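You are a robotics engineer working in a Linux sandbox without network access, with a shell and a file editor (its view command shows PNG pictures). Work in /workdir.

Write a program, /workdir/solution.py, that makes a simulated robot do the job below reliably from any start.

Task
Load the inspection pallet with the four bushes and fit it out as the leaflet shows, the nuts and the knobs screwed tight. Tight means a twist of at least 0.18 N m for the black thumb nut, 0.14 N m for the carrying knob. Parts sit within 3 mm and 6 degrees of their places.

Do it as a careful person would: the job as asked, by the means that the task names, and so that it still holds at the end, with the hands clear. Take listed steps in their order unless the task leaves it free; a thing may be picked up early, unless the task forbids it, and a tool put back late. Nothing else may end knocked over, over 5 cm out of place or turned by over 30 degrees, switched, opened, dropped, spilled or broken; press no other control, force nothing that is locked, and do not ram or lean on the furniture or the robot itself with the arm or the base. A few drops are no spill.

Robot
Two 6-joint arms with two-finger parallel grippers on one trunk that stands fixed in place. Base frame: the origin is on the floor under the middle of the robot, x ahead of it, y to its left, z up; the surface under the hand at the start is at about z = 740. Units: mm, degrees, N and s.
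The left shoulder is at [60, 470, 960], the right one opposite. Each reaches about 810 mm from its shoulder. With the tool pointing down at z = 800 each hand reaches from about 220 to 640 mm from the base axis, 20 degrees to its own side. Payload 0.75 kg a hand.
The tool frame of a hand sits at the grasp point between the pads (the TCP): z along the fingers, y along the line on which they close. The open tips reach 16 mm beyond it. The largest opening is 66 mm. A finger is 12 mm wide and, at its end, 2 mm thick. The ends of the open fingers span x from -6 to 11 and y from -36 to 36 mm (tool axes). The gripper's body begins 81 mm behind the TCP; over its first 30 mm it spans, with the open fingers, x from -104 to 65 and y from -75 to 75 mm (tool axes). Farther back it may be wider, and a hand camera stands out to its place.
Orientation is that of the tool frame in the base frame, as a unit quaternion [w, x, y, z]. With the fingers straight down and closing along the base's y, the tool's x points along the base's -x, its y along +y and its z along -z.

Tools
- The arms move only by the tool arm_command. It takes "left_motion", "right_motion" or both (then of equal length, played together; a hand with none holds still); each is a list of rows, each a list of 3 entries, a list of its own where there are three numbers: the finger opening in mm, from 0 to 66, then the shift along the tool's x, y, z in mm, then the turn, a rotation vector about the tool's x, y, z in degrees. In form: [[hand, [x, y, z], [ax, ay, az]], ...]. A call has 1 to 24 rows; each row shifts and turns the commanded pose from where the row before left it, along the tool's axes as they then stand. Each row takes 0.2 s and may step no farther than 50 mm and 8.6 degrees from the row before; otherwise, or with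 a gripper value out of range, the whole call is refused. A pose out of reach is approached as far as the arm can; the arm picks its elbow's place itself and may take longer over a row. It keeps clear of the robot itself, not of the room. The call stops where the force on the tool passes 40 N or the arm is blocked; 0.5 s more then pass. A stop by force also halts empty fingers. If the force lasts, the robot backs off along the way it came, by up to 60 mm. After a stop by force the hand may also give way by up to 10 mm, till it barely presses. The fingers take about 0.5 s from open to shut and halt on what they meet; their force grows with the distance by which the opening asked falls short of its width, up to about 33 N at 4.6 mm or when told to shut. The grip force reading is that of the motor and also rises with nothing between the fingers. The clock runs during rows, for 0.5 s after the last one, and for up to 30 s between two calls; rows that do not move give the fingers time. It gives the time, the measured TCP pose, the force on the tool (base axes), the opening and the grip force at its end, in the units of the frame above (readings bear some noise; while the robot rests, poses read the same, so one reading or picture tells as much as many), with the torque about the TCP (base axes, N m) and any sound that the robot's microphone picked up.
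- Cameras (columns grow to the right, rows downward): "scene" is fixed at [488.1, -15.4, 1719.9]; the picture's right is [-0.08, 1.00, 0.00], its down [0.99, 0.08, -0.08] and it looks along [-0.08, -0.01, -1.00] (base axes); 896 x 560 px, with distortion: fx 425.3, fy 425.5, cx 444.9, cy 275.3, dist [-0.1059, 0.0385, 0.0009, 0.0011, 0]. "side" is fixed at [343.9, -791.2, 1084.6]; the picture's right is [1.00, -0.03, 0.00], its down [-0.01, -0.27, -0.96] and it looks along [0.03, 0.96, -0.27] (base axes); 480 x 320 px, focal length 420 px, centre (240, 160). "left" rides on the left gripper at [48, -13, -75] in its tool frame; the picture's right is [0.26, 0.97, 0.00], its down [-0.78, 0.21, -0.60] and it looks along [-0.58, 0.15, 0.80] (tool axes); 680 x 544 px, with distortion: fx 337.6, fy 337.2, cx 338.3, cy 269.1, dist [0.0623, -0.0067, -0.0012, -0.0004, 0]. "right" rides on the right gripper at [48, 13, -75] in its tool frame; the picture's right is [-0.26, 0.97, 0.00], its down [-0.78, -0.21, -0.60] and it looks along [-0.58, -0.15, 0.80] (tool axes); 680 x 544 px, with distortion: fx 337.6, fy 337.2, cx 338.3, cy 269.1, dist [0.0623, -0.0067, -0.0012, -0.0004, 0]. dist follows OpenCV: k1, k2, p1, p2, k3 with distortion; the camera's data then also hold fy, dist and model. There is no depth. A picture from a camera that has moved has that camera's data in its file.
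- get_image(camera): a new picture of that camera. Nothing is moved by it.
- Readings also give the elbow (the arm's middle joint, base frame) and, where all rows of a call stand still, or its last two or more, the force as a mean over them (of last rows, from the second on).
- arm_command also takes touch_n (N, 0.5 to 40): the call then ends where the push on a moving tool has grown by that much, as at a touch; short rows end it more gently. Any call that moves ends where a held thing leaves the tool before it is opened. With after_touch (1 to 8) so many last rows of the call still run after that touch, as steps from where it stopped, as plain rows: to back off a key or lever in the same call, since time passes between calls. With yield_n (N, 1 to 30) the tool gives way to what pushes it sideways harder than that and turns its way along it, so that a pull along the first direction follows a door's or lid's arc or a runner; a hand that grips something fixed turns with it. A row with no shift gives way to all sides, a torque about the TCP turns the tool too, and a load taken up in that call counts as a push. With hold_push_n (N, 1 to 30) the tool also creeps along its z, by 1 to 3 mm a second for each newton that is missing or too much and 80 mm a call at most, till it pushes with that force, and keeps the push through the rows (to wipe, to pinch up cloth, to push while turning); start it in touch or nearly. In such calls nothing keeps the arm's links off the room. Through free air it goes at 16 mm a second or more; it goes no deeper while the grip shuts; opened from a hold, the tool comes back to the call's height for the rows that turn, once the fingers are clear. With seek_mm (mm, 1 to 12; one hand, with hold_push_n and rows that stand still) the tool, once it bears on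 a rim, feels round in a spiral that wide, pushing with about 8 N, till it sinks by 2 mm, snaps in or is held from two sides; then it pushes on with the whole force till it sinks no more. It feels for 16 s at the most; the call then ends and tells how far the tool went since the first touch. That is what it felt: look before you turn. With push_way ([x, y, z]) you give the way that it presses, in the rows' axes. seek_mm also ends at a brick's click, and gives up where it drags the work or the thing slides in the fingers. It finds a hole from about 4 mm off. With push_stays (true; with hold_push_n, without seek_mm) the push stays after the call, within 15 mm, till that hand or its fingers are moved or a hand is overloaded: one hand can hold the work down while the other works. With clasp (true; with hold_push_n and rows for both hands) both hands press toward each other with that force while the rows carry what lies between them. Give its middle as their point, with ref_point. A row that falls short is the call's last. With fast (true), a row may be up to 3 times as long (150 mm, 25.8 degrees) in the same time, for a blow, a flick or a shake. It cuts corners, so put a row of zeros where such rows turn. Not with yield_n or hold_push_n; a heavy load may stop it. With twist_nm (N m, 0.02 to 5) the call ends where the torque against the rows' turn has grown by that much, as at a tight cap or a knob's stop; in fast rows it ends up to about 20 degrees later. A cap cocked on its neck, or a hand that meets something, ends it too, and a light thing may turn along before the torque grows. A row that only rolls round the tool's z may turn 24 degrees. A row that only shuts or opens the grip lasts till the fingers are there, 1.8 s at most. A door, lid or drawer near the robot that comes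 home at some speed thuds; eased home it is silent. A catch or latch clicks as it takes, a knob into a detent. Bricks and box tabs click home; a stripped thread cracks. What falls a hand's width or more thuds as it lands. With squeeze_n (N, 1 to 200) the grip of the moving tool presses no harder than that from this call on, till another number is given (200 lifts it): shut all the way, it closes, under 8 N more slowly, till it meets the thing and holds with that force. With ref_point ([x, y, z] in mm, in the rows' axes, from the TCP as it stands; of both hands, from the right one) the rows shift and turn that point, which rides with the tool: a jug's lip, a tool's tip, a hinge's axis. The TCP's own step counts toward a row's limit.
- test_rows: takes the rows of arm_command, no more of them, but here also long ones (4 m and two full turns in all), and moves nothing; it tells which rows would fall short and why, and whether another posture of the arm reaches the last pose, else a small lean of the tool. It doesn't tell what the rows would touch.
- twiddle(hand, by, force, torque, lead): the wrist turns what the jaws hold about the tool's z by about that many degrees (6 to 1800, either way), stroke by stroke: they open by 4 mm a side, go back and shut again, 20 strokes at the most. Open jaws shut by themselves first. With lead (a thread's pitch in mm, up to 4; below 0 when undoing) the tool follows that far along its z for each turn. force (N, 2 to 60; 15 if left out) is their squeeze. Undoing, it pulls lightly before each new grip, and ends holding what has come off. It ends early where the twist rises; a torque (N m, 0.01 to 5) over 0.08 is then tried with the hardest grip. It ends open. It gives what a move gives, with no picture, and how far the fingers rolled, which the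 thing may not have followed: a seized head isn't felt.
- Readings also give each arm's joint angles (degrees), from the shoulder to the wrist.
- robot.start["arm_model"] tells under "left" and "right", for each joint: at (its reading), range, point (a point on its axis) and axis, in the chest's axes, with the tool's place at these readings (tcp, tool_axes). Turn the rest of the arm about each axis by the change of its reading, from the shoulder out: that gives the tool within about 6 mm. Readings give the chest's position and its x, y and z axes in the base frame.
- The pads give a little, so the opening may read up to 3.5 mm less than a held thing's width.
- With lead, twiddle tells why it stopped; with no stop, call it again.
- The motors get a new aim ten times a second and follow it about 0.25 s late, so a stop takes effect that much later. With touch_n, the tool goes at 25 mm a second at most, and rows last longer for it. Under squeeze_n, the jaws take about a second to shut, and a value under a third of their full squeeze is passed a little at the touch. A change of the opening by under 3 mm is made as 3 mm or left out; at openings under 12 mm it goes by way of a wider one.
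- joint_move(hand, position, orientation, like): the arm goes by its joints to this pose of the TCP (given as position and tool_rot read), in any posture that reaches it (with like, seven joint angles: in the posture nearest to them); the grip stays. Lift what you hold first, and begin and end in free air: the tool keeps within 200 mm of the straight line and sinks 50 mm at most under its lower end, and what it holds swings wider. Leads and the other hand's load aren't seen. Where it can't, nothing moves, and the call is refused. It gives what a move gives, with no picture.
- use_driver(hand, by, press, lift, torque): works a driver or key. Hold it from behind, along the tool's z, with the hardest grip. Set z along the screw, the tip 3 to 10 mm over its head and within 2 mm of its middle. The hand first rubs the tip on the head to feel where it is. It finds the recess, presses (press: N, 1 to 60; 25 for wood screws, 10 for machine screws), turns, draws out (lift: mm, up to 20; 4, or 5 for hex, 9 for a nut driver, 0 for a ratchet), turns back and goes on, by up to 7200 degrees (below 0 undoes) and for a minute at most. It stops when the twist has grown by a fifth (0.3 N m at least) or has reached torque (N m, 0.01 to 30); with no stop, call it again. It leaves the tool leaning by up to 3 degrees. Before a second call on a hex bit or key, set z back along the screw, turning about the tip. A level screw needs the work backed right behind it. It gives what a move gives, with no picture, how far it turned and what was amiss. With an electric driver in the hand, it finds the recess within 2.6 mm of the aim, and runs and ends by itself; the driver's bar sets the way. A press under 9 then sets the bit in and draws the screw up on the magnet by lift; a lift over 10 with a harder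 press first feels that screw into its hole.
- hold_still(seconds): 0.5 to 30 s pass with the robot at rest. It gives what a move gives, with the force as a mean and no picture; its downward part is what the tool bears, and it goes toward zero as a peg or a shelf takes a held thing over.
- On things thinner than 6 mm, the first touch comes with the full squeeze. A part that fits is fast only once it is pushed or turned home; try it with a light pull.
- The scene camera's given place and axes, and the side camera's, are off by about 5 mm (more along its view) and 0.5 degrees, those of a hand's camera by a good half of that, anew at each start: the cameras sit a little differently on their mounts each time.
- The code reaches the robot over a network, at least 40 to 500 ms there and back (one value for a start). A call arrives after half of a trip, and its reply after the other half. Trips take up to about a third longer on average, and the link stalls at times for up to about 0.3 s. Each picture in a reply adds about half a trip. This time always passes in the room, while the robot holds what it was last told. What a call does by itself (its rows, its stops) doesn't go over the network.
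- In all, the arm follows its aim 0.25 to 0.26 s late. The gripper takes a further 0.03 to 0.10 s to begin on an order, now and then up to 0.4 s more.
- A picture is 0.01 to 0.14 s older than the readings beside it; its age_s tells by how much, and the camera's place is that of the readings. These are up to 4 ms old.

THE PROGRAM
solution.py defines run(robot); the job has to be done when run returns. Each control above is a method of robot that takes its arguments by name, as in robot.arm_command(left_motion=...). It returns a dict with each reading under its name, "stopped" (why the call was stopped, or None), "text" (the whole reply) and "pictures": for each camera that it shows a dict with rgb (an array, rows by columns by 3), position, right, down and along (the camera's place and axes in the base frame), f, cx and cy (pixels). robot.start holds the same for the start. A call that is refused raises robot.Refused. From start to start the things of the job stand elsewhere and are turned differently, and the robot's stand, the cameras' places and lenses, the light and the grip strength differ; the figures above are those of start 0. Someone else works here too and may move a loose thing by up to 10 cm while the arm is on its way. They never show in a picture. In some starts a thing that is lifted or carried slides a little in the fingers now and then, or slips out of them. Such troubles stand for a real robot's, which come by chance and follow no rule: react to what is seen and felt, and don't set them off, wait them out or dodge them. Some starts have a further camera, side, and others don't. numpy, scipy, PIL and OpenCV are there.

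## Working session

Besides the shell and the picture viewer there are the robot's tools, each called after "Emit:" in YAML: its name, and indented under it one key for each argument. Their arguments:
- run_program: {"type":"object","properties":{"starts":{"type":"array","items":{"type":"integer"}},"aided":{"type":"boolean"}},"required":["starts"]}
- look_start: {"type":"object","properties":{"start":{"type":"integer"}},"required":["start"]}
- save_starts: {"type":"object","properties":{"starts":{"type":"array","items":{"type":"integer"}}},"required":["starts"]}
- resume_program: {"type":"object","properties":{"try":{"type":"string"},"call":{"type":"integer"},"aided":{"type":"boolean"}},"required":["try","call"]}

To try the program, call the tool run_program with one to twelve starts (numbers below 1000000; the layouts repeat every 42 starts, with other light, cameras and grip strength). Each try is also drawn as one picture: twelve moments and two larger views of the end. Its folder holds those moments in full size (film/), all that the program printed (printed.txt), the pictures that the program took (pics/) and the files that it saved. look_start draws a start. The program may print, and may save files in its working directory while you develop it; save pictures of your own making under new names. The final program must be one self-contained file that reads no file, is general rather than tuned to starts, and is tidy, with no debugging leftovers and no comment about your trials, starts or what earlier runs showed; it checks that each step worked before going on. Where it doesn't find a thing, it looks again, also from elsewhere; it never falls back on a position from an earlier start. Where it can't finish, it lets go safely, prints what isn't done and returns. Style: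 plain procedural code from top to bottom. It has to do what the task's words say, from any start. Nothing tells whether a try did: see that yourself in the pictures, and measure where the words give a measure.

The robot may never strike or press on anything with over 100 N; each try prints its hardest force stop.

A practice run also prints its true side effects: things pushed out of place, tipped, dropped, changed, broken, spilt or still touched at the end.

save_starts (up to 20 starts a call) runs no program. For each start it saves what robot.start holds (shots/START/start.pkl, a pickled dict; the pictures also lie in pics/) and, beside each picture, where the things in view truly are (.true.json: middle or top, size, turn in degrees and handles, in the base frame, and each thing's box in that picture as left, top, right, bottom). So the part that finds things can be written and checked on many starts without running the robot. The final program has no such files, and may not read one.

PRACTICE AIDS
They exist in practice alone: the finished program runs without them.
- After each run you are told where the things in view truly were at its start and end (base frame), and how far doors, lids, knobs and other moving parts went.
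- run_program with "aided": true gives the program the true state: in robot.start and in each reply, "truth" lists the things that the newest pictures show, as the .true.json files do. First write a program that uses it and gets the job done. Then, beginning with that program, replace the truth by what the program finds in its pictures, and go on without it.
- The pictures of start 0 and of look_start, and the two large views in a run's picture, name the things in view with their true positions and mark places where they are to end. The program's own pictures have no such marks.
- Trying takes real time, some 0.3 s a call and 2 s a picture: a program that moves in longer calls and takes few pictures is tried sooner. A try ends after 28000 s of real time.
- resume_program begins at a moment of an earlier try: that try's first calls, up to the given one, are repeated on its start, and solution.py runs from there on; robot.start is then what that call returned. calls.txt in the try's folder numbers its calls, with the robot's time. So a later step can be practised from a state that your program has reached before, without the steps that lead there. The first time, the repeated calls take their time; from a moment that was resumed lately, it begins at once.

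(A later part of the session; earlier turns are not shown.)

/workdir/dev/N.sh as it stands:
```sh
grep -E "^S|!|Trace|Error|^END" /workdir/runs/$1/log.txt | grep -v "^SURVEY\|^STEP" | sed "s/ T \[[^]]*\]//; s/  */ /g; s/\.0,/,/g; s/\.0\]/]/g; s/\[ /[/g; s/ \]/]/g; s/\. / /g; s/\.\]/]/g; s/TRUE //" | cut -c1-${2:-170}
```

Emit:
run_program:
  starts: [2,35,37,6,13]
  aided: true

```text
start 2: the program ran to its end; ended at 721 s after 331 calls; force stops 0; side effects: none; picture: runs/022_start2/film.png
truly, at the start (base frame, mm): inspection pallet middle [452.0, -228.0, 777.0], turned -88.0 degrees; blue mandrel middle [358.0, -396.0, 764.0], turned 90.0 degrees; turned bush middle [313.0, -208.0, 751.0], turned -64.0 degrees; blue mandrel middle [358.0, -450.0, 764.0], turned 90.0 degrees; turned bush middle [314.0, -119.0, 751.0], turned -17.0 degrees; blue mandrel middle [412.0, -396.0, 764.0], turned 90.0 degrees; turned bush middle [503.0, -64.0, 751.0], turned 93.0 degrees; blue mandrel middle [412.0, -450.0, 764.0], turned 90.0 degrees; turned bush middle [470.0, 22.0, 751.0], turned -118.0 degrees; datum ball middle [466.0, -396.0, 771.0], turned 90.0 degrees; datum ball middle [466.0, -450.0, 771.0], turned 90.0 degrees; datum ball middle [520.0, -396.0, 771.0], turned 90.0 degrees; bridge clamp middle [309.0, 30.0, 745.0], turned 60.0 degrees; bridge clamp middle [353.0, -41.0, 745.0], turned -139.0 degrees; black thumb nut middle [417.0, -56.0, 747.0], turned -21.0 degrees; carrying knob middle [372.0, -536.0, 760.0], turned -126.0 degrees
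truly, at the end (base frame, mm): inspection pallet middle [449.0, -226.0, 777.0], turned -89.0 degrees; blue mandrel middle [358.0, -396.0, 764.0], turned 90.0 degrees; turned bush middle [313.0, -208.0, 751.0], turned -64.0 degrees; blue mandrel middle [358.0, -450.0, 764.0], turned 90.0 degrees; turned bush middle [314.0, -119.0, 751.0], turned -17.0 degrees; blue mandrel middle [412.0, -396.0, 764.0], turned 90.0 degrees; turned bush middle [503.0, -64.0, 751.0], turned 93.0 degrees; blue mandrel middle [412.0, -450.0, 764.0], turned 90.0 degrees; turned bush middle [470.0, 22.0, 751.0], turned -118.0 degrees; datum ball middle [466.0, -396.0, 771.0], turned 90.0 degrees; datum ball middle [466.0, -450.0, 771.0], turned 90.0 degrees; datum ball middle [520.0, -396.0, 771.0], turned 90.0 degrees; bridge clamp middle [309.0, 30.0, 745.0], turned 60.0 degrees; bridge clamp middle [353.0, -41.0, 745.0], turned -139.0 degrees; black thumb nut middle [448.0, -184.0, 812.0], turned -81.0 degrees; carrying knob middle [446.0, -125.0, 787.0], turned -18.0 degrees

start 35: the program ran to its end; ended at 683 s after 331 calls; force stops 0; side effects: ip knob1 is still touched; picture: runs/022_start35/film.png
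truly, at the start (base frame, mm): inspection pallet middle [459.0, -215.0, 777.0], turned -90.0 degrees; blue mandrel middle [344.0, -411.0, 764.0], turned 89.0 degrees; turned bush middle [371.0, -18.0, 751.0], turned -64.0 degrees; blue mandrel middle [343.0, -465.0, 764.0], turned 89.0 degrees; turned bush middle [484.0, 14.0, 751.0], turned 64.0 degrees; blue mandrel middle [398.0, -412.0, 764.0], turned 89.0 degrees; turned bush middle [472.0, -59.0, 751.0], turned 7.0 degrees; blue mandrel middle [397.0, -466.0, 764.0], turned 89.0 degrees; turned bush middle [279.0, -38.0, 751.0], turned 4.0 degrees; datum ball middle [452.0, -413.0, 771.0], turned 89.0 degrees; datum ball middle [451.0, -467.0, 771.0], turned 89.0 degrees; datum ball middle [505.0, -414.0, 771.0], turned 89.0 degrees; bridge clamp middle [316.0, -118.0, 745.0], turned 68.0 degrees; bridge clamp middle [558.0, -49.0, 745.0], turned 173.0 degrees; black thumb nut middle [349.0, -323.0, 747.0], turned -102.0 degrees; carrying knob middle [351.0, -273.0, 760.0], turned -92.0 degrees
truly, at the end (base frame, mm): inspection pallet middle [452.0, -217.0, 777.0], turned -92.0 degrees; blue mandrel middle [344.0, -411.0, 764.0], turned 89.0 degrees; turned bush middle [371.0, -18.0, 751.0], turned -64.0 degrees; blue mandrel middle [343.0, -465.0, 764.0], turned 89.0 degrees; turned bush middle [484.0, 14.0, 751.0], turned 64.0 degrees; blue mandrel middle [398.0, -412.0, 764.0], turned 89.0 degrees; turned bush middle [472.0, -59.0, 751.0], turned 7.0 degrees; blue mandrel middle [397.0, -466.0, 764.0], turned 89.0 degrees; turned bush middle [279.0, -38.0, 751.0], turned 4.0 degrees; datum ball middle [452.0, -413.0, 771.0], turned 89.0 degrees; datum ball middle [451.0, -467.0, 771.0], turned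 89.0 degrees; datum ball middle [505.0, -414.0, 771.0], turned 89.0 degrees; bridge clamp middle [316.0, -118.0, 745.0], turned 68.0 degrees; bridge clamp middle [558.0, -49.0, 745.0], turned 173.0 degrees; black thumb nut middle [451.0, -259.0, 813.0], turned -140.0 degrees; carrying knob middle [351.0, -273.0, 760.0], turned -92.0 degrees

start 37: the program ran to its end; ended at 680 s after 331 calls; force stops 0; side effects: ip knob1 is still touched; picture: runs/022_start37/film.png
truly, at the start (base frame, mm): inspection pallet middle [594.0, -117.0, 777.0], turned -97.0 degrees; blue mandrel middle [460.0, -304.0, 764.0], turned 98.0 degrees; turned bush middle [391.0, -232.0, 751.0], turned -117.0 degrees; blue mandrel middle [468.0, -358.0, 764.0], turned 98.0 degrees; turned bush middle [467.0, 136.0, 751.0], turned 21.0 degrees; blue mandrel middle [514.0, -297.0, 764.0], turned 98.0 degrees; turned bush middle [463.0, -28.0, 751.0], turned -2.0 degrees; blue mandrel middle [521.0, -350.0, 764.0], turned 98.0 degrees; turned bush middle [578.0, 109.0, 751.0], turned 110.0 degrees; datum ball middle [567.0, -290.0, 771.0], turned 98.0 degrees; datum ball middle [575.0, -343.0, 771.0], turned 98.0 degrees; datum ball middle [621.0, -282.0, 771.0], turned 98.0 degrees; bridge clamp middle [502.0, 65.0, 745.0], turned 162.0 degrees; bridge clamp middle [368.0, -110.0, 745.0], turned 123.0 degrees; black thumb nut middle [394.0, 46.0, 747.0], turned -61.0 degrees; carrying knob middle [389.0, -412.0, 760.0], turned -125.0 degrees
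truly, at the end (base frame, mm): inspection pallet middle [585.0, -119.0, 777.0], turned -95.0 degrees; blue mandrel middle [460.0, -304.0, 764.0], turned 98.0 degrees; turned bush middle [391.0, -232.0, 751.0], turned -117.0 degrees; blue mandrel middle [468.0, -358.0, 764.0], turned 98.0 degrees; turned bush middle [467.0, 136.0, 751.0], turned 21.0 degrees; blue mandrel middle [514.0, -297.0, 764.0], turned 98.0 degrees; turned bush middle [463.0, -28.0, 751.0], turned -2.0 degrees; blue mandrel middle [521.0, -350.0, 764.0], turned 98.0 degrees; turned bush middle [578.0, 109.0, 751.0], turned 110.0 degrees; datum ball middle [567.0, -290.0, 771.0], turned 98.0 degrees; datum ball middle [575.0, -343.0, 771.0], turned 98.0 degrees; datum ball middle [621.0, -282.0, 771.0], turned 98.0 degrees; bridge clamp middle [502.0, 65.0, 745.0], turned 162.0 degrees; bridge clamp middle [368.0, -110.0, 745.0], turned 123.0 degrees; black thumb nut middle [589.0, -77.0, 813.0], turned -138.0 degrees; carrying knob middle [389.0, -412.0, 760.0], turned -125.0 degrees

start 6: the program ran to its end; ended at 713 s after 331 calls; force stops 0; side effects: none; picture: runs/022_start6/film.png
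truly, at the start (base frame, mm): inspection pallet middle [538.0, -84.0, 777.0], turned -92.0 degrees; blue mandrel middle [393.0, -272.0, 764.0], turned 97.0 degrees; turned bush middle [415.0, 72.0, 751.0], turned 133.0 degrees; blue mandrel middle [400.0, -326.0, 764.0], turned 97.0 degrees; turned bush middle [333.0, 146.0, 751.0], turned 168.0 degrees; blue mandrel middle [447.0, -265.0, 764.0], turned 97.0 degrees; turned bush middle [507.0, 97.0, 751.0], turned 74.0 degrees; blue mandrel middle [454.0, -319.0, 764.0], turned 97.0 degrees; turned bush middle [580.0, 179.0, 751.0], turned -68.0 degrees; datum ball middle [500.0, -258.0, 771.0], turned 97.0 degrees; datum ball middle [507.0, -312.0, 771.0], turned 97.0 degrees; datum ball middle [554.0, -251.0, 771.0], turned 97.0 degrees; bridge clamp middle [595.0, 107.0, 745.0], turned 27.0 degrees; bridge clamp middle [311.0, -118.0, 745.0], turned -2.0 degrees; black thumb nut middle [391.0, -413.0, 747.0], turned 174.0 degrees; carrying knob middle [314.0, -222.0, 760.0], turned -51.0 degrees
truly, at the end (base frame, mm): inspection pallet middle [535.0, -86.0, 777.0], turned -92.0 degrees; blue mandrel middle [393.0, -272.0, 764.0], turned 97.0 degrees; turned bush middle [415.0, 72.0, 751.0], turned 133.0 degrees; blue mandrel middle [400.0, -326.0, 764.0], turned 97.0 degrees; turned bush middle [333.0, 146.0, 751.0], turned 168.0 degrees; blue mandrel middle [447.0, -265.0, 764.0], turned 97.0 degrees; turned bush middle [507.0, 97.0, 751.0], turned 74.0 degrees; blue mandrel middle [454.0, -319.0, 764.0], turned 97.0 degrees; turned bush middle [580.0, 179.0, 751.0], turned -68.0 degrees; datum ball middle [500.0, -258.0, 771.0], turned 97.0 degrees; datum ball middle [507.0, -312.0, 771.0], turned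 97.0 degrees; datum ball middle [554.0, -251.0, 771.0], turned 97.0 degrees; bridge clamp middle [595.0, 107.0, 745.0], turned 27.0 degrees; bridge clamp middle [311.0, -118.0, 745.0], turned -2.0 degrees; black thumb nut middle [536.0, -44.0, 813.0], turned -159.0 degrees; carrying knob middle [531.0, -186.0, 787.0], turned -125.0 degrees
the nut is not where it was

start 13: the program ran to its end; ended at 708 s after 331 calls; force stops 0; side effects: ip knob0 is still touched; picture: runs/022_start13/film.png
truly, at the start (base frame, mm): inspection pallet middle [496.0, -84.0, 777.0], turned -86.0 degrees; blue mandrel middle [381.0, -252.0, 764.0], turned 85.0 degrees; turned bush middle [532.0, 136.0, 751.0], turned -83.0 degrees; blue mandrel middle [376.0, -305.0, 764.0], turned 85.0 degrees; turned bush middle [324.0, -31.0, 751.0], turned 164.0 degrees; blue mandrel middle [435.0, -256.0, 764.0], turned 85.0 degrees; turned bush middle [320.0, 92.0, 751.0], turned -39.0 degrees; blue mandrel middle [430.0, -310.0, 764.0], turned 85.0 degrees; turned bush middle [394.0, 111.0, 751.0], turned 82.0 degrees; datum ball middle [488.0, -260.0, 771.0], turned 85.0 degrees; datum ball middle [484.0, -314.0, 771.0], turned 85.0 degrees; datum ball middle [542.0, -264.0, 771.0], turned 85.0 degrees; bridge clamp middle [462.0, 87.0, 745.0], turned 40.0 degrees; bridge clamp middle [275.0, -174.0, 745.0], turned -129.0 degrees; black thumb nut middle [414.0, -423.0, 747.0], turned -119.0 degrees; carrying knob middle [291.0, -98.0, 760.0], turned 162.0 degrees
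truly, at the end (base frame, mm): inspection pallet middle [493.0, -85.0, 777.0], turned -88.0 degrees; blue mandrel middle [381.0, -252.0, 764.0], turned 85.0 degrees; turned bush middle [532.0, 136.0, 751.0], turned -83.0 degrees; blue mandrel middle [376.0, -305.0, 764.0], turned 85.0 degrees; turned bush middle [324.0, -31.0, 751.0], turned 164.0 degrees; blue mandrel middle [435.0, -256.0, 764.0], turned 85.0 degrees; turned bush middle [320.0, 92.0, 751.0], turned -39.0 degrees; blue mandrel middle [430.0, -310.0, 764.0], turned 85.0 degrees; turned bush middle [394.0, 111.0, 751.0], turned 82.0 degrees; datum ball middle [488.0, -260.0, 771.0], turned 85.0 degrees; datum ball middle [484.0, -314.0, 771.0], turned 85.0 degrees; datum ball middle [542.0, -264.0, 771.0], turned 85.0 degrees; bridge clamp middle [462.0, 87.0, 745.0], turned 40.0 degrees; bridge clamp middle [275.0, -174.0, 745.0], turned -129.0 degrees; black thumb nut middle [495.0, -127.0, 813.0], turned -108.0 degrees; carrying knob middle [498.0, -186.0, 787.0], turned 104.0 degrees
```

```bash
cd /workdir; bash dev/N.sh 022_start2 130 | grep -v "S tight" | head -28;  bash dev/N.sh 022_start2 130 | grep "S tight" | head -9; bash dev/N.sh 022_start37 130 | grep -v "S tight" | head -13; bash dev/N.sh 022_start37 130 | grep "S tight" | head -14; bash dev/N.sh 022_start13 130 | grep  "S spin" | tail -8
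```

```text
SPLAN 16 nut 26 right cost 4 lean 0 take 49 put 116 [419 -57 740] -> [-42 0 40] 0.4s
S put 38 nut [0 0 0] above 4.6 [-0 0.5 6] yaw 134 tilt 0 pal 452 -228 -88
S first 39 100 F [3.5 1.4 2.5] g 25.0/20 [-0 0.5 6] yaw 110 tilt 0 pal 452 -228 -88
S first 40 100 F [-2 0 -0.2] g 25.0/20 [-0 0.5 6] yaw 85 tilt 0 pal 452 -228 -88
S first 41 100 F [0.6 -1 -0.9] g 25.0/20 [-0 0.5 6] yaw 60 tilt 0 pal 452 -228 -88
S first 42 100 F [5.4 3.2 3.6] g 25.0/20 [-0 0.5 6] yaw 35 tilt 0 pal 452 -228 -88
S done 46 nut True [-0.13 -0.19 5.53] [-0 0.5 6] yaw 35 tilt 0 pal 452 -228 -88
S strokes right 0 295.0
S spin 54 [-2.47 -0.63 -0.62] F [-2.8 -2.8 2.4] g 0.0/16 [-0 0.5 5] yaw 1 tilt 0 pal 452 -228 -88
S spin 55 [-5.37 7.59 -0.87] F [-1.2 2.4 7.8] g 0.0/16 [-0 0.5 5] yaw -61 tilt 0 pal 452 -228 -88
S spin 56 [-6.93 7.18 -1.12] F [-3.3 0.2 6.9] g 0.0/16 [-0 0.5 5] yaw -93 tilt 0 pal 452 -228 -88
S spin 57 [-6.61 6.82 -1.07] F [-3.4 0.2 8] g 0.0/16 [-0 0.5 5] yaw -132 tilt 0 pal 452 -228 -88
SPLAN 123 nut 26 right cost 17 lean 0 take 37 put 47 [309 -282 740] -> [42 0 40] 0.1s
S put 145 nut [0 0 0] above 3.9 pal 452 -228 -88
S first 146 100 F [0.2 -1.2 -0.7] g 25.0/20 pal 452 -228 -88
S first 147 100 F [1.7 0.9 3.5] g 25.0/20 pal 452 -228 -88
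S first 148 100 F [3.3 2 0.1] g 25.0/20 pal 452 -228 -88
S first 149 100 F [-1.6 -0.9 2.5] g 25.0/20 pal 452 -228 -88
S done 153 nut True [0.24 0.44 6.27] pal 452 -228 -88
S strokes right 0 295.0
S spin 162 [-4.34 5.78 -0.95] F [-4 0.9 9.4] g 0.0/15 pal 452 -228 -88
S spin 163 [-2.72 4.57 -0.62] F [-1 0.9 5.7] g 0.0/16 pal 452 -228 -88
S spin 164 [-4 4.24 -0.86] F [-4 1 5.7] g 0.0/16 pal 452 -228 -88
S spin 165 [-5.38 5.72 -1.09] F [-3.6 1 7.4] g 0.0/16 pal 452 -228 -88
SPLAN 228 knob 28 right cost 2 lean 0 take -12 put 61 [370 -536 740] -> [-100 0 0] 0.2s
S put 257 knob [0 0 0] above 7.2 [-1 0.5 8] yaw 34 tilt 0 pal 450 -228 -88
S first 258 100 F [0.2 -1.6 1.4] g 26.8/20 [-1 0.5 8] yaw 9 tilt 0 pal 450 -228 -88
S first 259 100 F [-2.1 -0.8 4] g 26.8/20 [-1 0.5 7] yaw -16 tilt 0 pal 450 -228 -88
S tight 66 [-0.01 -0.01 -0.01] [0.19 -0.52 9.73] F [-0.9 -1.1 -0.2] g 25.0/20 [-0 0.5 5] yaw -141 tilt 0 pal 452 -228 -88
S tight 67 [0.05 0.05 0.05] [0.1 -0.43 9.73] F [-0.2 -0.3 -0.8] g 25.0/20 [-0 0.5 5] yaw -148 tilt 0 pal 452 -228 -88
S tight 68 [-0.02 -0.02 -0.02] [0.06 -0.41 9.74] F [0.1 -1.5 -0.5] g 25.0/20 [-0 0.5 5] yaw -156 tilt 0 pal 452 -228 -88
S tight 69 [0.03 0.03 0.03] [-0.04 -0.36 9.65] F [-1.4 -0.3 0.3] g 25.0/20 [-0 0.5 5] yaw -164 tilt 0 pal 452 -228 -88
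S tight 70 [0.02 0.02 0.02] [0.11 -0.18 9.65] F [2.7 1.3 -0.8] g 25.0/20 [-0 0.5 5] yaw -172 tilt 0 pal 452 -228 -88
S tight 71 [0.04 0.04 0.04] [0.13 -0.1 9.66] F [-0.5 -0.6 0.3] g 25.0/20 [-0 0.5 5] yaw -180 tilt 0 pal 452 -228 -88
S tight 72 [0.02 0.02 0.02] [0.08 -0.1 9.56] F [1.7 0.8 -0.4] g 25.0/20 [-0 0.5 5] yaw 172 tilt 0 pal 452 -228 -88
S tight 82 [-0.02 -0.02 -0.02] [-0.7 -0.88 7.09] F [2 1.9 -0.5] g 24.8/20 [1 -0.6 5] yaw 164 tilt 0 pal 452 -227 -88
S tight 83 [0.03 0.03 0.03] [-0.77 -0.78 6.99] F [4.3 3.8 1.8] g 24.8/20 [1 -0.6 5] yaw 156 tilt 0 pal 452 -227 -88
SPLAN 17 nut 26 right cost 20 lean 16 take 56 put 60 [365 -22 740] -> [42 0 40] 0.6s
S put 40 nut [0 0 0] above 4.1 pal 593 -117 -97
S first 41 95 F [8.2 3.4 1.5] g 24.8/23 pal 593 -117 -97
S first 42 95 F [0.7 -0.1 0.4] g 24.8/24 pal 593 -117 -97
S first 43 95 F [6.3 3.9 4] g 24.8/23 pal 593 -117 -97
S first 44 95 F [-3.5 -3.5 2.9] g 24.8/23 pal 593 -117 -97
S done 48 nut True [0.21 -0.24 5.52] pal 593 -117 -97
S strokes right 24 140.0
S spin 58 [-4.31 2.55 0.3] F [2.3 2.9 6.6] g 0.0/18 pal 593 -117 -97
S spin 59 [-4.97 -1.01 -0.99] F [-5.6 -2.6 8.5] g 0.0/18 pal 593 -117 -97
S spin 60 [-6.57 -1.09 -1.73] F [-11.6 -6.4 8.8] g 0.0/18 pal 593 -117 -97
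S spin 61 [-6.73 -0.14 -1.35] F [-10.4 -5.4 11.3] g 0.0/18 pal 593 -117 -97
SPLAN 124 nut 26 right cost 32 lean 28 take 86 put 66 [409 52 740] -> [-42 0 40] 0.2s
S tight 70 [-0.09 -0.09 -0.09] [0.8 0.45 10.72] F [3.7 1.7 1.3] g 25.0/23 pal 593 -117 -97
S tight 71 [0.01 0.01 0.01] [0.77 0.42 10.95] F [2.3 0.3 0] g 25.0/23 pal 593 -117 -97
S tight 72 [0.03 0.03 0.03] [0.9 0.38 10.92] F [4 2.6 0.4] g 25.0/23 pal 593 -117 -97
S tight 73 [-0.01 -0.01 -0.01] [0.94 0.44 10.88] F [-0.5 -0.6 -0.1] g 25.0/23 pal 593 -117 -97
S tight 74 [0.08 0.08 0.08] [0.92 0.27 11.01] F [-3.3 -2.6 0.1] g 25.0/23 pal 593 -117 -97
S tight 75 [-0.02 -0.02 -0.02] [0.88 0.23 11.01] F [0.2 0.2 0.6] g 25.0/22 pal 593 -117 -97
S tight 76 [0.09 0.09 0.09] [1 0.19 10.85] F [-1 -0.7 -0.4] g 25.0/23 pal 593 -117 -97
S tight 85 [-0.02 -0.02 -0.02] [0.71 -0.07 10.16] F [0.9 0.5 0.1] g 24.8/23 pal 593 -117 -97
S tight 86 [0.02 0.02 0.02] [0.78 -0.02 10.08] F [-1.3 -0.7 2.7] g 24.8/23 pal 593 -117 -97
S tight 87 [0.03 0.03 0.03] [0.74 0.06 10.07] F [7.3 3.7 0.2] g 24.8/23 pal 593 -117 -97
S tight 88 [-0.02 -0.02 -0.02] [0.64 0.08 10.19] F [5.3 1.1 -0.5] g 24.8/23 pal 593 -117 -97
S tight 89 [0 0 0] [0.65 0.04 10.25] F [2.4 1.1 0.8] g 24.8/23 pal 593 -117 -97
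S tight 90 [0.04 0.04 0.04] [0.72 0.01 10.25] F [1.2 0.8 -0.5] g 24.8/23 pal 593 -117 -97
S tight 91 [-0.01 -0.01 -0.01] [0.7 -0.14 10.41] F [2 0.6 -0.8] g 24.8/23 pal 593 -117 -97
S spin 165 [-6.3 4.25 0.17] F [0.3 2.7 7.3] g 0.0/25 pal 495 -84 -87
S spin 166 [-7.36 3.96 0.02] F [-1.2 2 4.3] g 0.0/25 pal 495 -84 -87
S spin 167 [-5.92 3.82 -0.16] F [-2.8 -0.9 7.4] g 0.0/25 pal 495 -84 -87
S spin 168 [-7.44 4.82 -0.55] F [0.6 2.8 7.5] g 0.0/24 pal 495 -84 -87
S spin 285 [-6.27 5.16 0.01] F [-4.6 -0.2 7.7] g 0.0/22 [1.1 -0.3 7] yaw 116 tilt 0 pal 494 -85 -87
S spin 286 [-5.44 4.61 0.03] F [-2.5 0.6 7.5] g 0.0/22 [1.1 -0.3 7] yaw 75 tilt 0 pal 494 -85 -87
S spin 287 [-6.74 5.14 -0.33] F [-3.9 0 5.5] g 0.0/22 [1.1 -0.3 7] yaw 11 tilt 0 pal 494 -85 -87
S spin 288 [-5.38 4.47 -0.48] F [-1.1 1.2 7.4] g 0.0/22 [1.1 -0.3 7] yaw -30 tilt 0 pal 494 -85 -87
```

```bash
cd /workdir; ls; wc -l src/*; cat src/00_head.py src/40_motion.py
```

```text
build.py
dev
pics
runs
shots
solution.py
src
src_021
start0
v
   77 src/00_head.py
   90 src/10_geometry.py
  245 src/20_edges.py
  134 src/30_bench.py
  181 src/40_motion.py
  170 src/50_tracking.py
  127 src/60_planning.py
  217 src/70_handling.py
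   66 src/80_run.py
 1307 total
"""Load the inspection pallet: mandrels, bushes, clamps, nuts, knobs and datum balls."""
from itertools import product

import cv2
import numpy as np
from numpy.linalg import inv, norm
from scipy.optimize import linear_sum_assignment
from scipy.spatial.transform import Rotation

# The robot (mm, degrees).
HANDS = ("left", "right")
SHOULDER = {"left": np.array([60.0, 470.0, 960.0]), "right": np.array([60.0, -470.0, 960.0])}
LINK, ELBOW, WRIST = 300.0, 59.55, 199.7
LEAST_JOINTS = np.array([-175, -100, 20, -175, -100, -175])
# Each joint: how far it trails its command for friction, how far it droops, how quickly it takes up its lead against
# friction, by what part of a row it lags behind the quickest joint, and its stiffness in N m a degree.
FRICTION = np.array([0.2, 0.95, 0.45, 0.28, 0.32, 0.18])
DROOP = np.array([0, 0.7, -0.3, 0.2, 0.3, -0.1])
EAGERNESS = np.array([6, 6, 2, 3, 2, 3])
LAG = np.array([0.3, 0, 0.03, 0.06, 0.47, 0.2])
STIFFNESS = np.radians([43, 265, 227, 78, 37, 10.4])
# In the tool frame: the finger tips, the point between them that is set on a part's axis, and their corner when shut.
TIP_Z, PINCH, CORNER = 15.5, np.array([3.0, 0, 12]), np.array([7.5, 0, 15.5])
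# Sections through a finger: z, least x, greatest x, inner and outer y beyond half the opening.
FINGER = np.array([(TIP_Z, -1.9, 8, 0, 2), (-30, -18.3, 17.2, 4.6, 22), (-45, -27, 26, 6, 30), (-66, -22, 22, 8, 40)])

# The pallet, in its own frame: x along it, z = 0 on its top.
TABLE, DECK = 740.0, 761.0
MANDREL_HOLES = [(-42, 36), (42, 36), (-42, -36), (42, -36)]
BALL_HOLES = [(-100, 52), (-100, -52), (100, -52)]
LONG_STUDS = [(-42, 0), (42, 0)]
SHORT_STUDS = [(-100, 0), (100, 0)]
STUDS = [(x, y, 52) for x, y in LONG_STUDS] + [(x, y, 10) for x, y in SHORT_STUDS]
PALLET, RACK = (236, 140), (200, 92)
TRANSIT = 885.0
LEANS = range(0, 56, 4)

# The parts in the leaflet's order. level: height of the seat over the pallet; entry: how far over its seat a part meets
# its hole or stud; foot, top: heights on the part; grips: height, heading on the part, width and how unwelcome it is.
PARTS = {
    "mandrel": {"seats": MANDREL_HOLES, "level": 0, "entry": 12, "foot": -12, "top": 21, "grips": [(5.3, 0, 28, 0)]},
    "bush": {"seats": MANDREL_HOLES, "level": 8, "entry": 13, "foot": 0, "top": 22, "grips": [(14, 0, 44, 0)]},
    "clamp": {"seats": LONG_STUDS, "level": 30, "entry": 22, "foot": 0, "top": 10,
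              "grips": [(5.5, 0, 18, 0), (5.5, 90, 50, 9)]},
    "nut": {"seats": LONG_STUDS, "level": 40, "entry": 12, "foot": 0, "top": 14, "grips": [(8.5, 0, 26, 0)]},
    "knob": {"seats": SHORT_STUDS, "level": 0, "entry": 10, "foot": 0, "top": 40, "grips": [(32, 0, 28, 0)]},
    "ball": {"seats": BALL_HOLES, "level": 0, "entry": 12, "foot": -12, "top": 34,
             "grips": [(7, 0, 14, 0), (22.7, 0, 13, 25)]},
}
# Threaded parts: how far over the seat the thread takes, its pitch, and the twist that makes them tight (N m).
THREADS = {"nut": {"start": 6.0, "pitch": 1.0, "tight": 0.18}, "knob": {"start": 7.5, "pitch": 1.25, "tight": 0.14}}

# Colour channels in which an edge is sought, as weights of red, green and blue.
LIGHT = np.array([1, 1, 1]) / 3
BLUE, RED, YELLOW = np.array([-1, 0, 1]), np.array([1, -1, 0]), np.array([0.5, 0.5, -1])

# Round parts as (radius, height) from their seat upwards.
SPHERE = [(7 * np.sin(a), 27 - 7 * np.cos(a)) for a in np.radians(np.arange(24, 181, 12))]
PROFILE = {
    "mandrel": [(4, -12), (5, -11), (5, -0.01), (14, 0), (14, 8), (9.75, 8.01), (9.75, 17), (7.3, 21.3)],
    "ball": [(3, -12), (4, -11), (4, -0.01), (7, 0), (7, 12), (2.5, 17), (2.5, 20.4)] + SPHERE,
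    "bush": [(22, 0), (22, 22)],
    "nut": [(7, 0), (7, 3.99), (13, 4), (13, 14)],
    "knob": [(8, 0), (8, 24), (14, 26), (14, 37), (11, 40)],
}
BALL_R, BALL_Z = 7.0, 27.0
BORE = {"clamp": 3.75, "bush": 10.2, "nut": 3.4}

# A part from above: colour, least and greatest area, width, height of the middle of what shows.
LOOKS = {
    "mandrel": ("blue", 300, 1200, 29, 10),
    "bush": ("white", 1000, 2400, 44, 21),
    "clamp": ("red", 350, 1500, 20, 8),
    "nut": ("dark", 300, 1000, 26, 10),
    "knob": ("yellow", 350, 1400, 31, 30),
    "ball": ("white", 70, 400, 13, 26),
}


# ---------------------------------------------------------------- moving the arms

class Trouble(Exception):
    """A step did not work."""


def reading(arm, name):
    return np.array(arm["reply"][arm["name"] + "_" + name], float)


def read_pose(arm):
    return frame(reading(arm, "position"), Rotation.from_quat(np.roll(reading(arm, "tool_rot"), -1)).as_matrix())


def take_reply(arm, reply):
    """Keep the readings; the joint angles are refined by the finer reading of the tool's position."""
    arm["reply"] = reply
    joints = np.delete(reading(arm, "joint angles"), 2)
    if arm["name"] == "left":
        joints *= (-1, 1, 1, -1, 1, -1)
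    position = pose_of(arm["name"], joints)[:3, 3]
    slopes = np.stack([(pose_of(arm["name"], joints + 0.01 * e)[:3, 3] - position) / 0.01 for e in np.eye(6)], 1)
    arm["joints"] = joints + np.linalg.pinv(slopes) @ (reading(arm, "position") - position)


def true_pose(arm, joints=None):
    """Where the tool is, once the errors that the pictures have shown are added to the readings."""
    joints = arm["joints"] if joints is None else joints
    return shifted(pose_of(arm["name"], joints + arm["errors"][:6]), arm["errors"][6:])


def joints_for(arm, pose):
    return joints_of(arm["name"], shifted(pose, -arm["errors"][6:])) - arm["errors"][:6]


def joint_slopes(arm, joints, pivot):
    """The tool's twist about the pivot for a degree of each joint."""
    back = inv(true_pose(arm, joints))
    return np.stack([twist_of(true_pose(arm, joints + 0.01 * e) @ back, pivot) / 0.01 for e in np.eye(6)], 1)


def working_point(arm):
    """The foot of the held part, or else the point between the finger tips."""
    return carry(true_pose(arm), arm["point"])


def miss_of(arm, goal):
    return carry(goal, arm["point"]) - working_point(arm)


def play(arm, aims):
    """Command the arm through these joint angles."""
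    rows, poses = [], [arm["aim"]]
    for joints in aims:
        begin = poses[-1]
        whole = twist_of(inv(begin) @ pose_of(arm["name"], joints), np.zeros(3))
        count = int(max(norm(whole[:3]) / 45, norm(whole[3:]) / 8.4)) + 1
        for k in range(count):
            poses.append(begin @ twist(whole * (k + 1) / count, np.zeros(3)))
            step = twist_of(inv(poses[-2]) @ poses[-1], np.zeros(3)).round(5)
            rows.append([arm["opening"], step[:3].tolist(), step[3:].tolist()])
    for first in range(0, len(rows), 24):
        take_reply(arm, arm["robot"].arm_command(**{arm["name"] + "_motion": rows[first:first + 24]}))
        arm["aim"] = poses[min(first + 24, len(rows))]
        if arm["reply"]["stopped"] or "out of reach" in arm["reply"]["text"]:
            arm["aim"], arm["astray"] = read_pose(arm), True
        if arm["reply"]["stopped"]:
            raise Trouble(f"the {arm['name']} arm was stopped: {arm['reply']['stopped']}")


def renew_aim(arm):
    """After a stop the commanded pose is known only roughly; in free air it can be set anew."""
    try:
        take_reply(arm, arm["robot"].joint_move(
            hand=arm["name"], position=arm["aim"][:3, 3].tolist(), like=reading(arm, "joint angles").tolist(),
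            orientation=np.roll(Rotation.from_matrix(arm["aim"][:3, :3]).as_quat(), 1).tolist()))
        arm["astray"] = False
    except arm["robot"].Refused:
        pass


def set_grip(arm, opening):
    arm["opening"] = float(min(opening, 66))
    play(arm, [joints_of(arm["name"], arm["aim"])] * 2)


def line_to(arm, goal, step):
    """Joint angles along the straight way to the goal."""
    begin = true_pose(arm)
    whole = twist_of(goal @ inv(begin), begin[:3, 3])
    count = int(max(norm(whole[:3]), 4 * norm(whole[3:])) / step) + 1
    return [joints_for(arm, twist(whole * (k + 1) / count, begin[:3, 3]) @ begin) for k in range(count)]


def aims_for(arm, path):
    """The commands that take the arm through these joint angles, each joint led against its friction and its lag."""
    steps = np.diff(np.vstack([arm["joints"], path, path[-1]]), axis=0)
    lead, aims = np.zeros(6), []
    for joints, step, next_step in zip(path, steps, steps[1:]):
        lead = np.clip(lead + EAGERNESS * step, -arm["friction"], arm["friction"])
        aims.append(joints + lead + LAG * next_step - arm["droop"])
    return aims


def follow(arm, path, learn=True, push=0.0):
    """Go through the joint angles and take the lead off at the end.

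    In free air, where the arm ends shows its droop and friction; in touch, it can be made to push down (N).
    """
    path = np.maximum(path, LEAST_JOINTS)
    aims, rest = aims_for(arm, path), path[-1] - arm["droop"]
    levers = np.degrees(joint_slopes(arm, arm["joints"], working_point(arm))[2]) / 1000
    play(arm, np.array(aims + [aims[-1], rest]) - push * levers / STIFFNESS)
    if learn and reading(arm, "ft_force")[2] < 2.5:
        excess = np.clip(arm["joints"] - path[-1], -0.8, 0.8)
        arm["droop"] = np.clip(arm["droop"] + 0.22 * excess, DROOP - 1.2, DROOP + 1.2)
        arm["friction"] = np.clip(arm["friction"] - 0.1 * excess * (aims[-1] - rest) / arm["friction"],
                                  0.4 * FRICTION, FRICTION + 0.6)


def steer(arm, goal, step=5.0):
    """Go straight to the goal through free air."""
    follow(arm, line_to(arm, goal, step))


def fine_joints(arm, shift):
    """Joint angles that shift the working point a little without the shoulder, which sticks too hard for that."""
    slopes = joint_slopes(arm, arm["joints"], working_point(arm)) * (1, 0, 1, 1, 1, 1)
    slopes[3:] *= 0.2
    return arm["joints"] + np.linalg.pinv(slopes)[:, :3] @ shift


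def settle(arm, goal, across, height=2.0):
    """Shift the working point through free air until it is this close to where the goal puts it."""
    for _ in range(8):
        miss = miss_of(arm, goal)
        if norm(miss[:2]) < across and abs(miss[2]) < height:
            break
        if norm(miss) > 9:
            steer(arm, goal)
        else:
            follow(arm, [fine_joints(arm, miss)])
        across, height = 1.1 * across, 1.1 * height


def rise(arm, height):
    """Lift the tool to this height, drawing it in where the arm would be stretched straight."""
    pose = true_pose(arm)
    if pose[2, 3] < height - 8:
        steer(arm, raised(pose, height - pose[2, 3]), 15)


def travel(arm, goal, height=TRANSIT, learn=True):
    """Up, across and down to the goal. The wrist goes straight and its joints turn evenly."""
    rise(arm, height)
    if arm["astray"]:
        renew_aim(arm)
    name, begin = arm["name"], arm["joints"]
    end = np.maximum(joints_for(arm, raised(goal, max(height - goal[2, 3], 0))), LEAST_JOINTS)
    ends = [pose_of(name, begin), pose_of(name, end)]
    count = int(max(norm(ends[1][:3, 3] - ends[0][:3, 3]) / 25, norm(end - begin) / 7)) + 2
    path = []
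    for share in np.sin(np.linspace(0, np.pi / 2, count + 1)[1:]) ** 2:
        wrist = (1 - share) * wrist_of(name, ends[0]) + share * wrist_of(name, ends[1])
        joints = begin + share * (end - begin)
        for _ in range(3):
            joints[:3] = joints_of(name, frame(SHOULDER[name] + wrist + (0, 0, WRIST)))[:3]
            wrist[2] += (1 - share) * ends[0][2, 3] + share * ends[1][2, 3] - pose_of(name, joints)[2, 3]
        path.append(joints)
    path += [joints_for(arm, raised(goal, above))
             for above in np.arange(0, max(height - goal[2, 3], 0) ** 0.67, 2.5)[::-1] ** 1.5]
    follow(arm, path, learn)


def park(arm):
    side = np.sign(SHOULDER[arm["name"]][1])
    goal = frame(SHOULDER[arm["name"]] + (200, 180 * side, 10), tool_axes(42 * side, 0))
    if norm(goal[:3, 3] - true_pose(arm)[:3, 3]) > 40:
        travel(arm, goal, TRANSIT + 20, False)
```

```bash
cd /workdir; cat src/70_handling.py src/80_run.py
```

```text
# ---------------------------------------------------------------- taking and fitting parts

def use_arm(job, arm):
    for other in job["arms"]:
        if other is not arm:
            park(other)
    if not arm["sighted"]:
        sight_pallet(job, arm)


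def take(job, plan):
    """Grip the part and lift it."""
    arm, part = plan["arm"], plan["part"]
    kind = part["kind"]
    clear = PARTS[kind]["top"] - plan["height"] + 14
    across = plan["take"] - heading(part["pose"][:, 0])

    def goal(above):
        return grip_pose(part["pose"], plan["height"] + above, heading(part["pose"][:, 0]) + across, plan["lean"])

    arm["opening"] = min(plan["width"] + 26, 66)
    travel(arm, shifted(goal(clear + 12), -28 * goal(0)[:3, 2]))
    job["loose"] = [other for other in job["loose"] if other is not part]
    view = hand_view(arm)
    if not (track_part(view, part, 6, 40) or track_part(view, part, 14, 150)):
        raise Trouble(f"the {kind} is not where it was")
    arm["opening"] = plan["width"] + (20 if kind == "knob" else 12)
    steer(arm, goal(clear), 8)
    if not track_part(hand_view(arm), part, 1.5, 6):
        raise Trouble(f"the {kind} is not where it was")
    settle(arm, goal(clear), 2.5, 8)
    steer(arm, goal(3), 4)
    for _ in range(4):
        settle(arm, goal(0), 1.0, 1.5)
        set_grip(arm, 0)
        if norm(miss_of(arm, goal(-0.5))) < 3 and -4.5 < reading(arm, "opening") - plan["width"] < 2:
            break
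        if reading(arm, "opening") < plan["width"] / 2:
            raise Trouble(f"the {kind} was gone when the fingers closed")
        set_grip(arm, plan["width"] + 12)
    else:
        raise Trouble(f"the fingers did not close well on the {kind}")
    in_hand = inv(true_pose(arm)) @ part["pose"]
    in_hand[1, 3] -= carry(in_hand, (0, 0, plan["height"]))[1]
    arm["held"] = dict(plan, kind=kind, pose=in_hand)
    follow(arm, line_to(arm, raised(true_pose(arm), 22), 4))


def holding_pose(arm, target, yaw):
    """The tool pose that sets the held part upright at the target, with the fingers heading about this way."""
    in_hand = arm["held"]["pose"]
    spin = wrapped(yaw + 90 - heading((target @ inv(in_hand))[:, 1]))
    if arm["held"]["kind"] == "clamp":
        spin = 180 * round(spin / 180)
    return target @ upright(0, 0, 0, spin) @ inv(in_hand)


def feel_in(arm, goal, entry):
    """Bring the held part down on the mouth of its seat, and slide it towards the middle while it rests on the rim."""
    for _ in range(5):
        miss = miss_of(arm, goal)
        over = -miss[2] - entry
        if over < -2:
            return
        follow(arm, [fine_joints(arm, (miss[0], miss[1], -np.clip(over + 2, 2, 4)))], False, 2.0 * (over < 0.7))


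def lower(arm):
    """Lower the tool until it bears on something."""
    path = [fine_joints(arm, (0, 0, -depth)) for depth in np.arange(1.5, 5, 1.5)]
    path += [joints_for(arm, raised(true_pose(arm, path[-1]), -depth)) for depth in np.arange(1.5, 40, 1.5)]
    aims = aims_for(arm, path)
    for first in range(0, len(aims), 2):
        before = working_point(arm)[2]
        play(arm, aims[first:first + 2])
        log('    down', first * 1.5 + 3, working_point(arm), state(arm))  # DBG
        if reading(arm, "ft_force")[2] > (4.5 if before - working_point(arm)[2] < 0.8 else 9):
            return


def put(job, arm, seat, yaw):
    """Bring the held part over the seat, line it up by the pictures and lower it in; where it sticks, try again."""
    kind, entry = seat["kind"], seat["entry"]

    def goal(above):
        return raised(holding_pose(arm, seat_pose(job, seat), yaw), above)

    def look():
        view = hand_view(arm)
        track_held(arm, view)
        return track_pallet(job, arm, view)

    travel(arm, goal(entry + 32))
    if not look() and entry:
        log('S resight', D['n'])  # DBG
        survey(job)
        sight_pallet(job, arm)
        travel(arm, goal(entry + 32))
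    steer(arm, goal(entry + 10))
    for offset in np.vstack([np.zeros((2, 3)), 1.0 * ring(4), 1.8 * ring(6)]):
        look()
        steer(arm, shifted(goal(entry + 5), offset))
        settle(arm, shifted(goal(entry + 3), offset), 0.7)
        if entry:
            feel_in(arm, shifted(goal(0), offset), entry)
        lower(arm)
        look()
        above = -miss_of(arm, goal(0))[2]
        log('S put', D['n'], kind, offset, 'above %.1f' % above, truth_near(job, seat))  # DBG
        if not entry or -4 < above < (entry - 1.2 if kind in THREADS else 3):
            return
        steer(arm, raised(true_pose(arm), entry + 8 - above), 3)
    raise Trouble(f"the {kind} does not go in")


def let_go(arm):
    """Take the push off and open the fingers."""
    follow(arm, [arm["joints"]], False)
    set_grip(arm, reading(arm, "opening") + 14)
    arm["held"], arm["point"] = None, PINCH


# ---------------------------------------------------------------- screwing

def stance(arm):
    """The heading and the lean of the tool."""
    pose = true_pose(arm)
    ahead = heading(pose[:3, 3] - SHOULDER[arm["name"]])
    return np.array([ahead + wrapped(heading(pose[:, 1]) - 90 - ahead), -np.degrees(np.arcsin(pose[2, 0]))])


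def felt_twist(arm):
    """The twist about the upright that the wrist's last motor works against."""
    axis = true_pose(arm)[:3, 2]
    return reading(arm, "wrist_torque") @ axis / axis[2]


def stroke(arm, angle, step, push=0.0):
    """Turn what the fingers hold clockwise about the upright through the working point."""
    begin, centre = true_pose(arm), working_point(arm)
    angles = np.linspace(0, angle, int(angle / step) + 2)[1:]
    follow(arm, [joints_for(arm, twist(np.r_[0, 0, 0, 0, 0, -each], centre) @ begin) for each in angles], False, push)


def start_thread(job, arm, seat):
    """Turn the held part on its stud, in short strokes that each begin from where the stud has let the hand go."""
    yaw, lean = stance(arm)
    angle = np.clip(yaw - plan_strokes(job, arm, seat, [max(lean, 0)]).get("last", yaw), 50, 100)
    for _ in range(4):
        stroke(arm, angle / 4, 3, 3.0)
        log('S first', D['n'], round(angle), state(arm), truth_near(job, seat))  # DBG


def spin_down(job, arm, seat, above, yaw, lean):
    """Set the corner of the shut fingers on the part's top and lead it round the stud until the part sinks no more."""
    kind, axes, radius = seat["kind"], tool_axes(yaw, max(lean, 18)), 7.5
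    top = carry(seat_pose(job, seat), (0, 0, PARTS[kind]["top"] + above))
    round_way = radius * ring(11)[::-1]
    arm["opening"], arm["point"] = 0.0, CORNER
    touch = frame(top + round_way[-1] - axes @ CORNER, axes)
    steer(arm, raised(touch, 24))
    steer(arm, raised(touch, 6))
    settle(arm, raised(touch, 2), 1.5)
    heights = []
    while len(heights) < 4 or len(heights) < 8 and heights[-3] - heights[-1] > 2.6 * THREADS[kind]["pitch"]:
        middle = (top - working_point(arm)) * (1, 1, not heights)
        sinking = np.outer(np.linspace(0, 2, 22), (0, 0, THREADS[kind]["pitch"]))
        follow(arm, [fine_joints(arm, middle + spot) for spot in np.tile(round_way, (2, 1)) - sinking], False, 5.0)
        heights.append(working_point(arm)[2])
        log('S spin', D['n'], working_point(arm) - top - round_way[-1], state(arm), truth_near(job, seat))  # DBG
        if heights[-1] < top[2] - above - 4:
            break
    follow(arm, line_to(arm, raised(true_pose(arm), 22), 5), False)
    arm["point"] = PINCH


def tighten(job, arm, seat, yaw, lean):
    """Grip the part and turn it a little at a time. Gives the twists that were felt."""
    kind = seat["kind"]
    height, _, width, _ = PARTS[kind]["grips"][0]
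    goal = grip_pose(seat_pose(job, seat), height, yaw, lean)
    steer(arm, raised(goal, 6))
    settle(arm, goal, 1.0, 1.5)
    set_grip(arm, 0)
    twists = []
    while len(twists) < 7 and -3.5 < reading(arm, "opening") - width < 2:
        stroke(arm, 8, 2)
        twists.append(felt_twist(arm))
        log('S tight', D['n'], np.array([twists[-1]] * 3), carry(inv(seat_pose(job, seat)), working_point(arm)), state(arm), truth_near(job, seat))  # DBG
    let_go(arm)
    return twists


def screw_down(job, seat):
    kind = seat["kind"]
    plan = min((plan_strokes(job, arm, seat, LEANS) for arm in job["arms"]), key=cost_of)
    if not plan["cost"]:
        raise Trouble(f"there is no room to turn the {kind}")
    arm, lean, yaw = plan["arm"], plan["lean"], (plan["first"] + plan["last"]) / 2
    height, _, width, _ = PARTS[kind]["grips"][0]
    log('S strokes', arm['name'], lean, plan["first"] - plan["last"])  # DBG

    def hover():
        arm["opening"] = width + 14
        return grip_pose(seat_pose(job, seat), height + 26, yaw + 25, lean)

    use_arm(job, arm)
    travel(arm, hover())
    track_pallet(job, arm, hand_view(arm))
    spin_down(job, arm, seat, THREADS[kind]["start"], yaw, lean)
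    for _ in range(4):
        steer(arm, hover())
        track_pallet(job, arm, hand_view(arm))
        tighten(job, arm, seat, yaw + 25, lean)
    seat["tight"] = True


# ---------------------------------------------------------------- the job

def begin(robot):
    job = new_job(robot)
    job["open"] = [{"kind": kind, "place": upright(x, y, part["level"], 90), "entry": part["entry"]}
                   for kind, part in PARTS.items() for x, y in part["seats"]]
    for arm in job["arms"]:
        find_mount(arm, robot.start["pictures"][arm["name"]])
    survey(job)
    for arm in job["arms"]:
        use_arm(job, arm)
    return job


def fit_next(job):
    kind = job["open"][0]["kind"]
    plan = next((arm["held"] for arm in job["arms"] if arm["held"]), None) or plan_part(job, kind)
    arm, seat = plan["arm"], plan["seat"]
    use_arm(job, arm)
    if not arm["held"]:
        take(job, plan)
    put(job, arm, seat, plan["put"])
    above = THREADS[kind]["start"] if kind in THREADS and seat["entry"] else 0
    if above:
        start_thread(job, arm, seat)
    let_go(arm)
    steer(arm, raised(true_pose(arm), PARTS[kind]["top"] - plan["height"] + 22))
    view = hand_view(arm)
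    track_pallet(job, arm, view)
    part = {"kind": kind, "pose": raised(seat_pose(job, seat), above)}
    seen = track_part(view, part, 1.5, 6)
    log('S done', D['n'], kind, seen, (inv(seat_pose(job, seat)) @ part['pose'])[:3, 3], truth_near(job, seat))  # DBG
    if "then" in plan:
        job["loose"].append(dict(part, seat=plan["then"]))
    else:
        job["open"] = [other for other in job["open"] if other is not seat]
        job["fitted"].append(seat)


def slack(job):
    return [seat for seat in job["fitted"] if seat["kind"] in THREADS and not seat.get("tight")]


def run(robot):
    job = begin(robot)
    troubles = 0
    while (job["open"] or slack(job)) and troubles < 6:
        try:
            if slack(job):
                screw_down(job, slack(job)[0])
            else:
                fit_next(job)
        except Trouble as trouble:
            print(trouble)
            log('S TROUBLE', D['n'], trouble)  # DBG
            troubles += 1
            for arm in job["arms"]:
                if arm["held"] and reading(arm, "opening") < arm["held"]["width"] - 6:
                    arm["held"], arm["point"] = None, PINCH
                if not arm["held"] and arm["opening"] == 0:
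                    set_grip(arm, reading(arm, "opening") + 14)
            survey(job)
    for arm in job["arms"]:
        park(arm)
```

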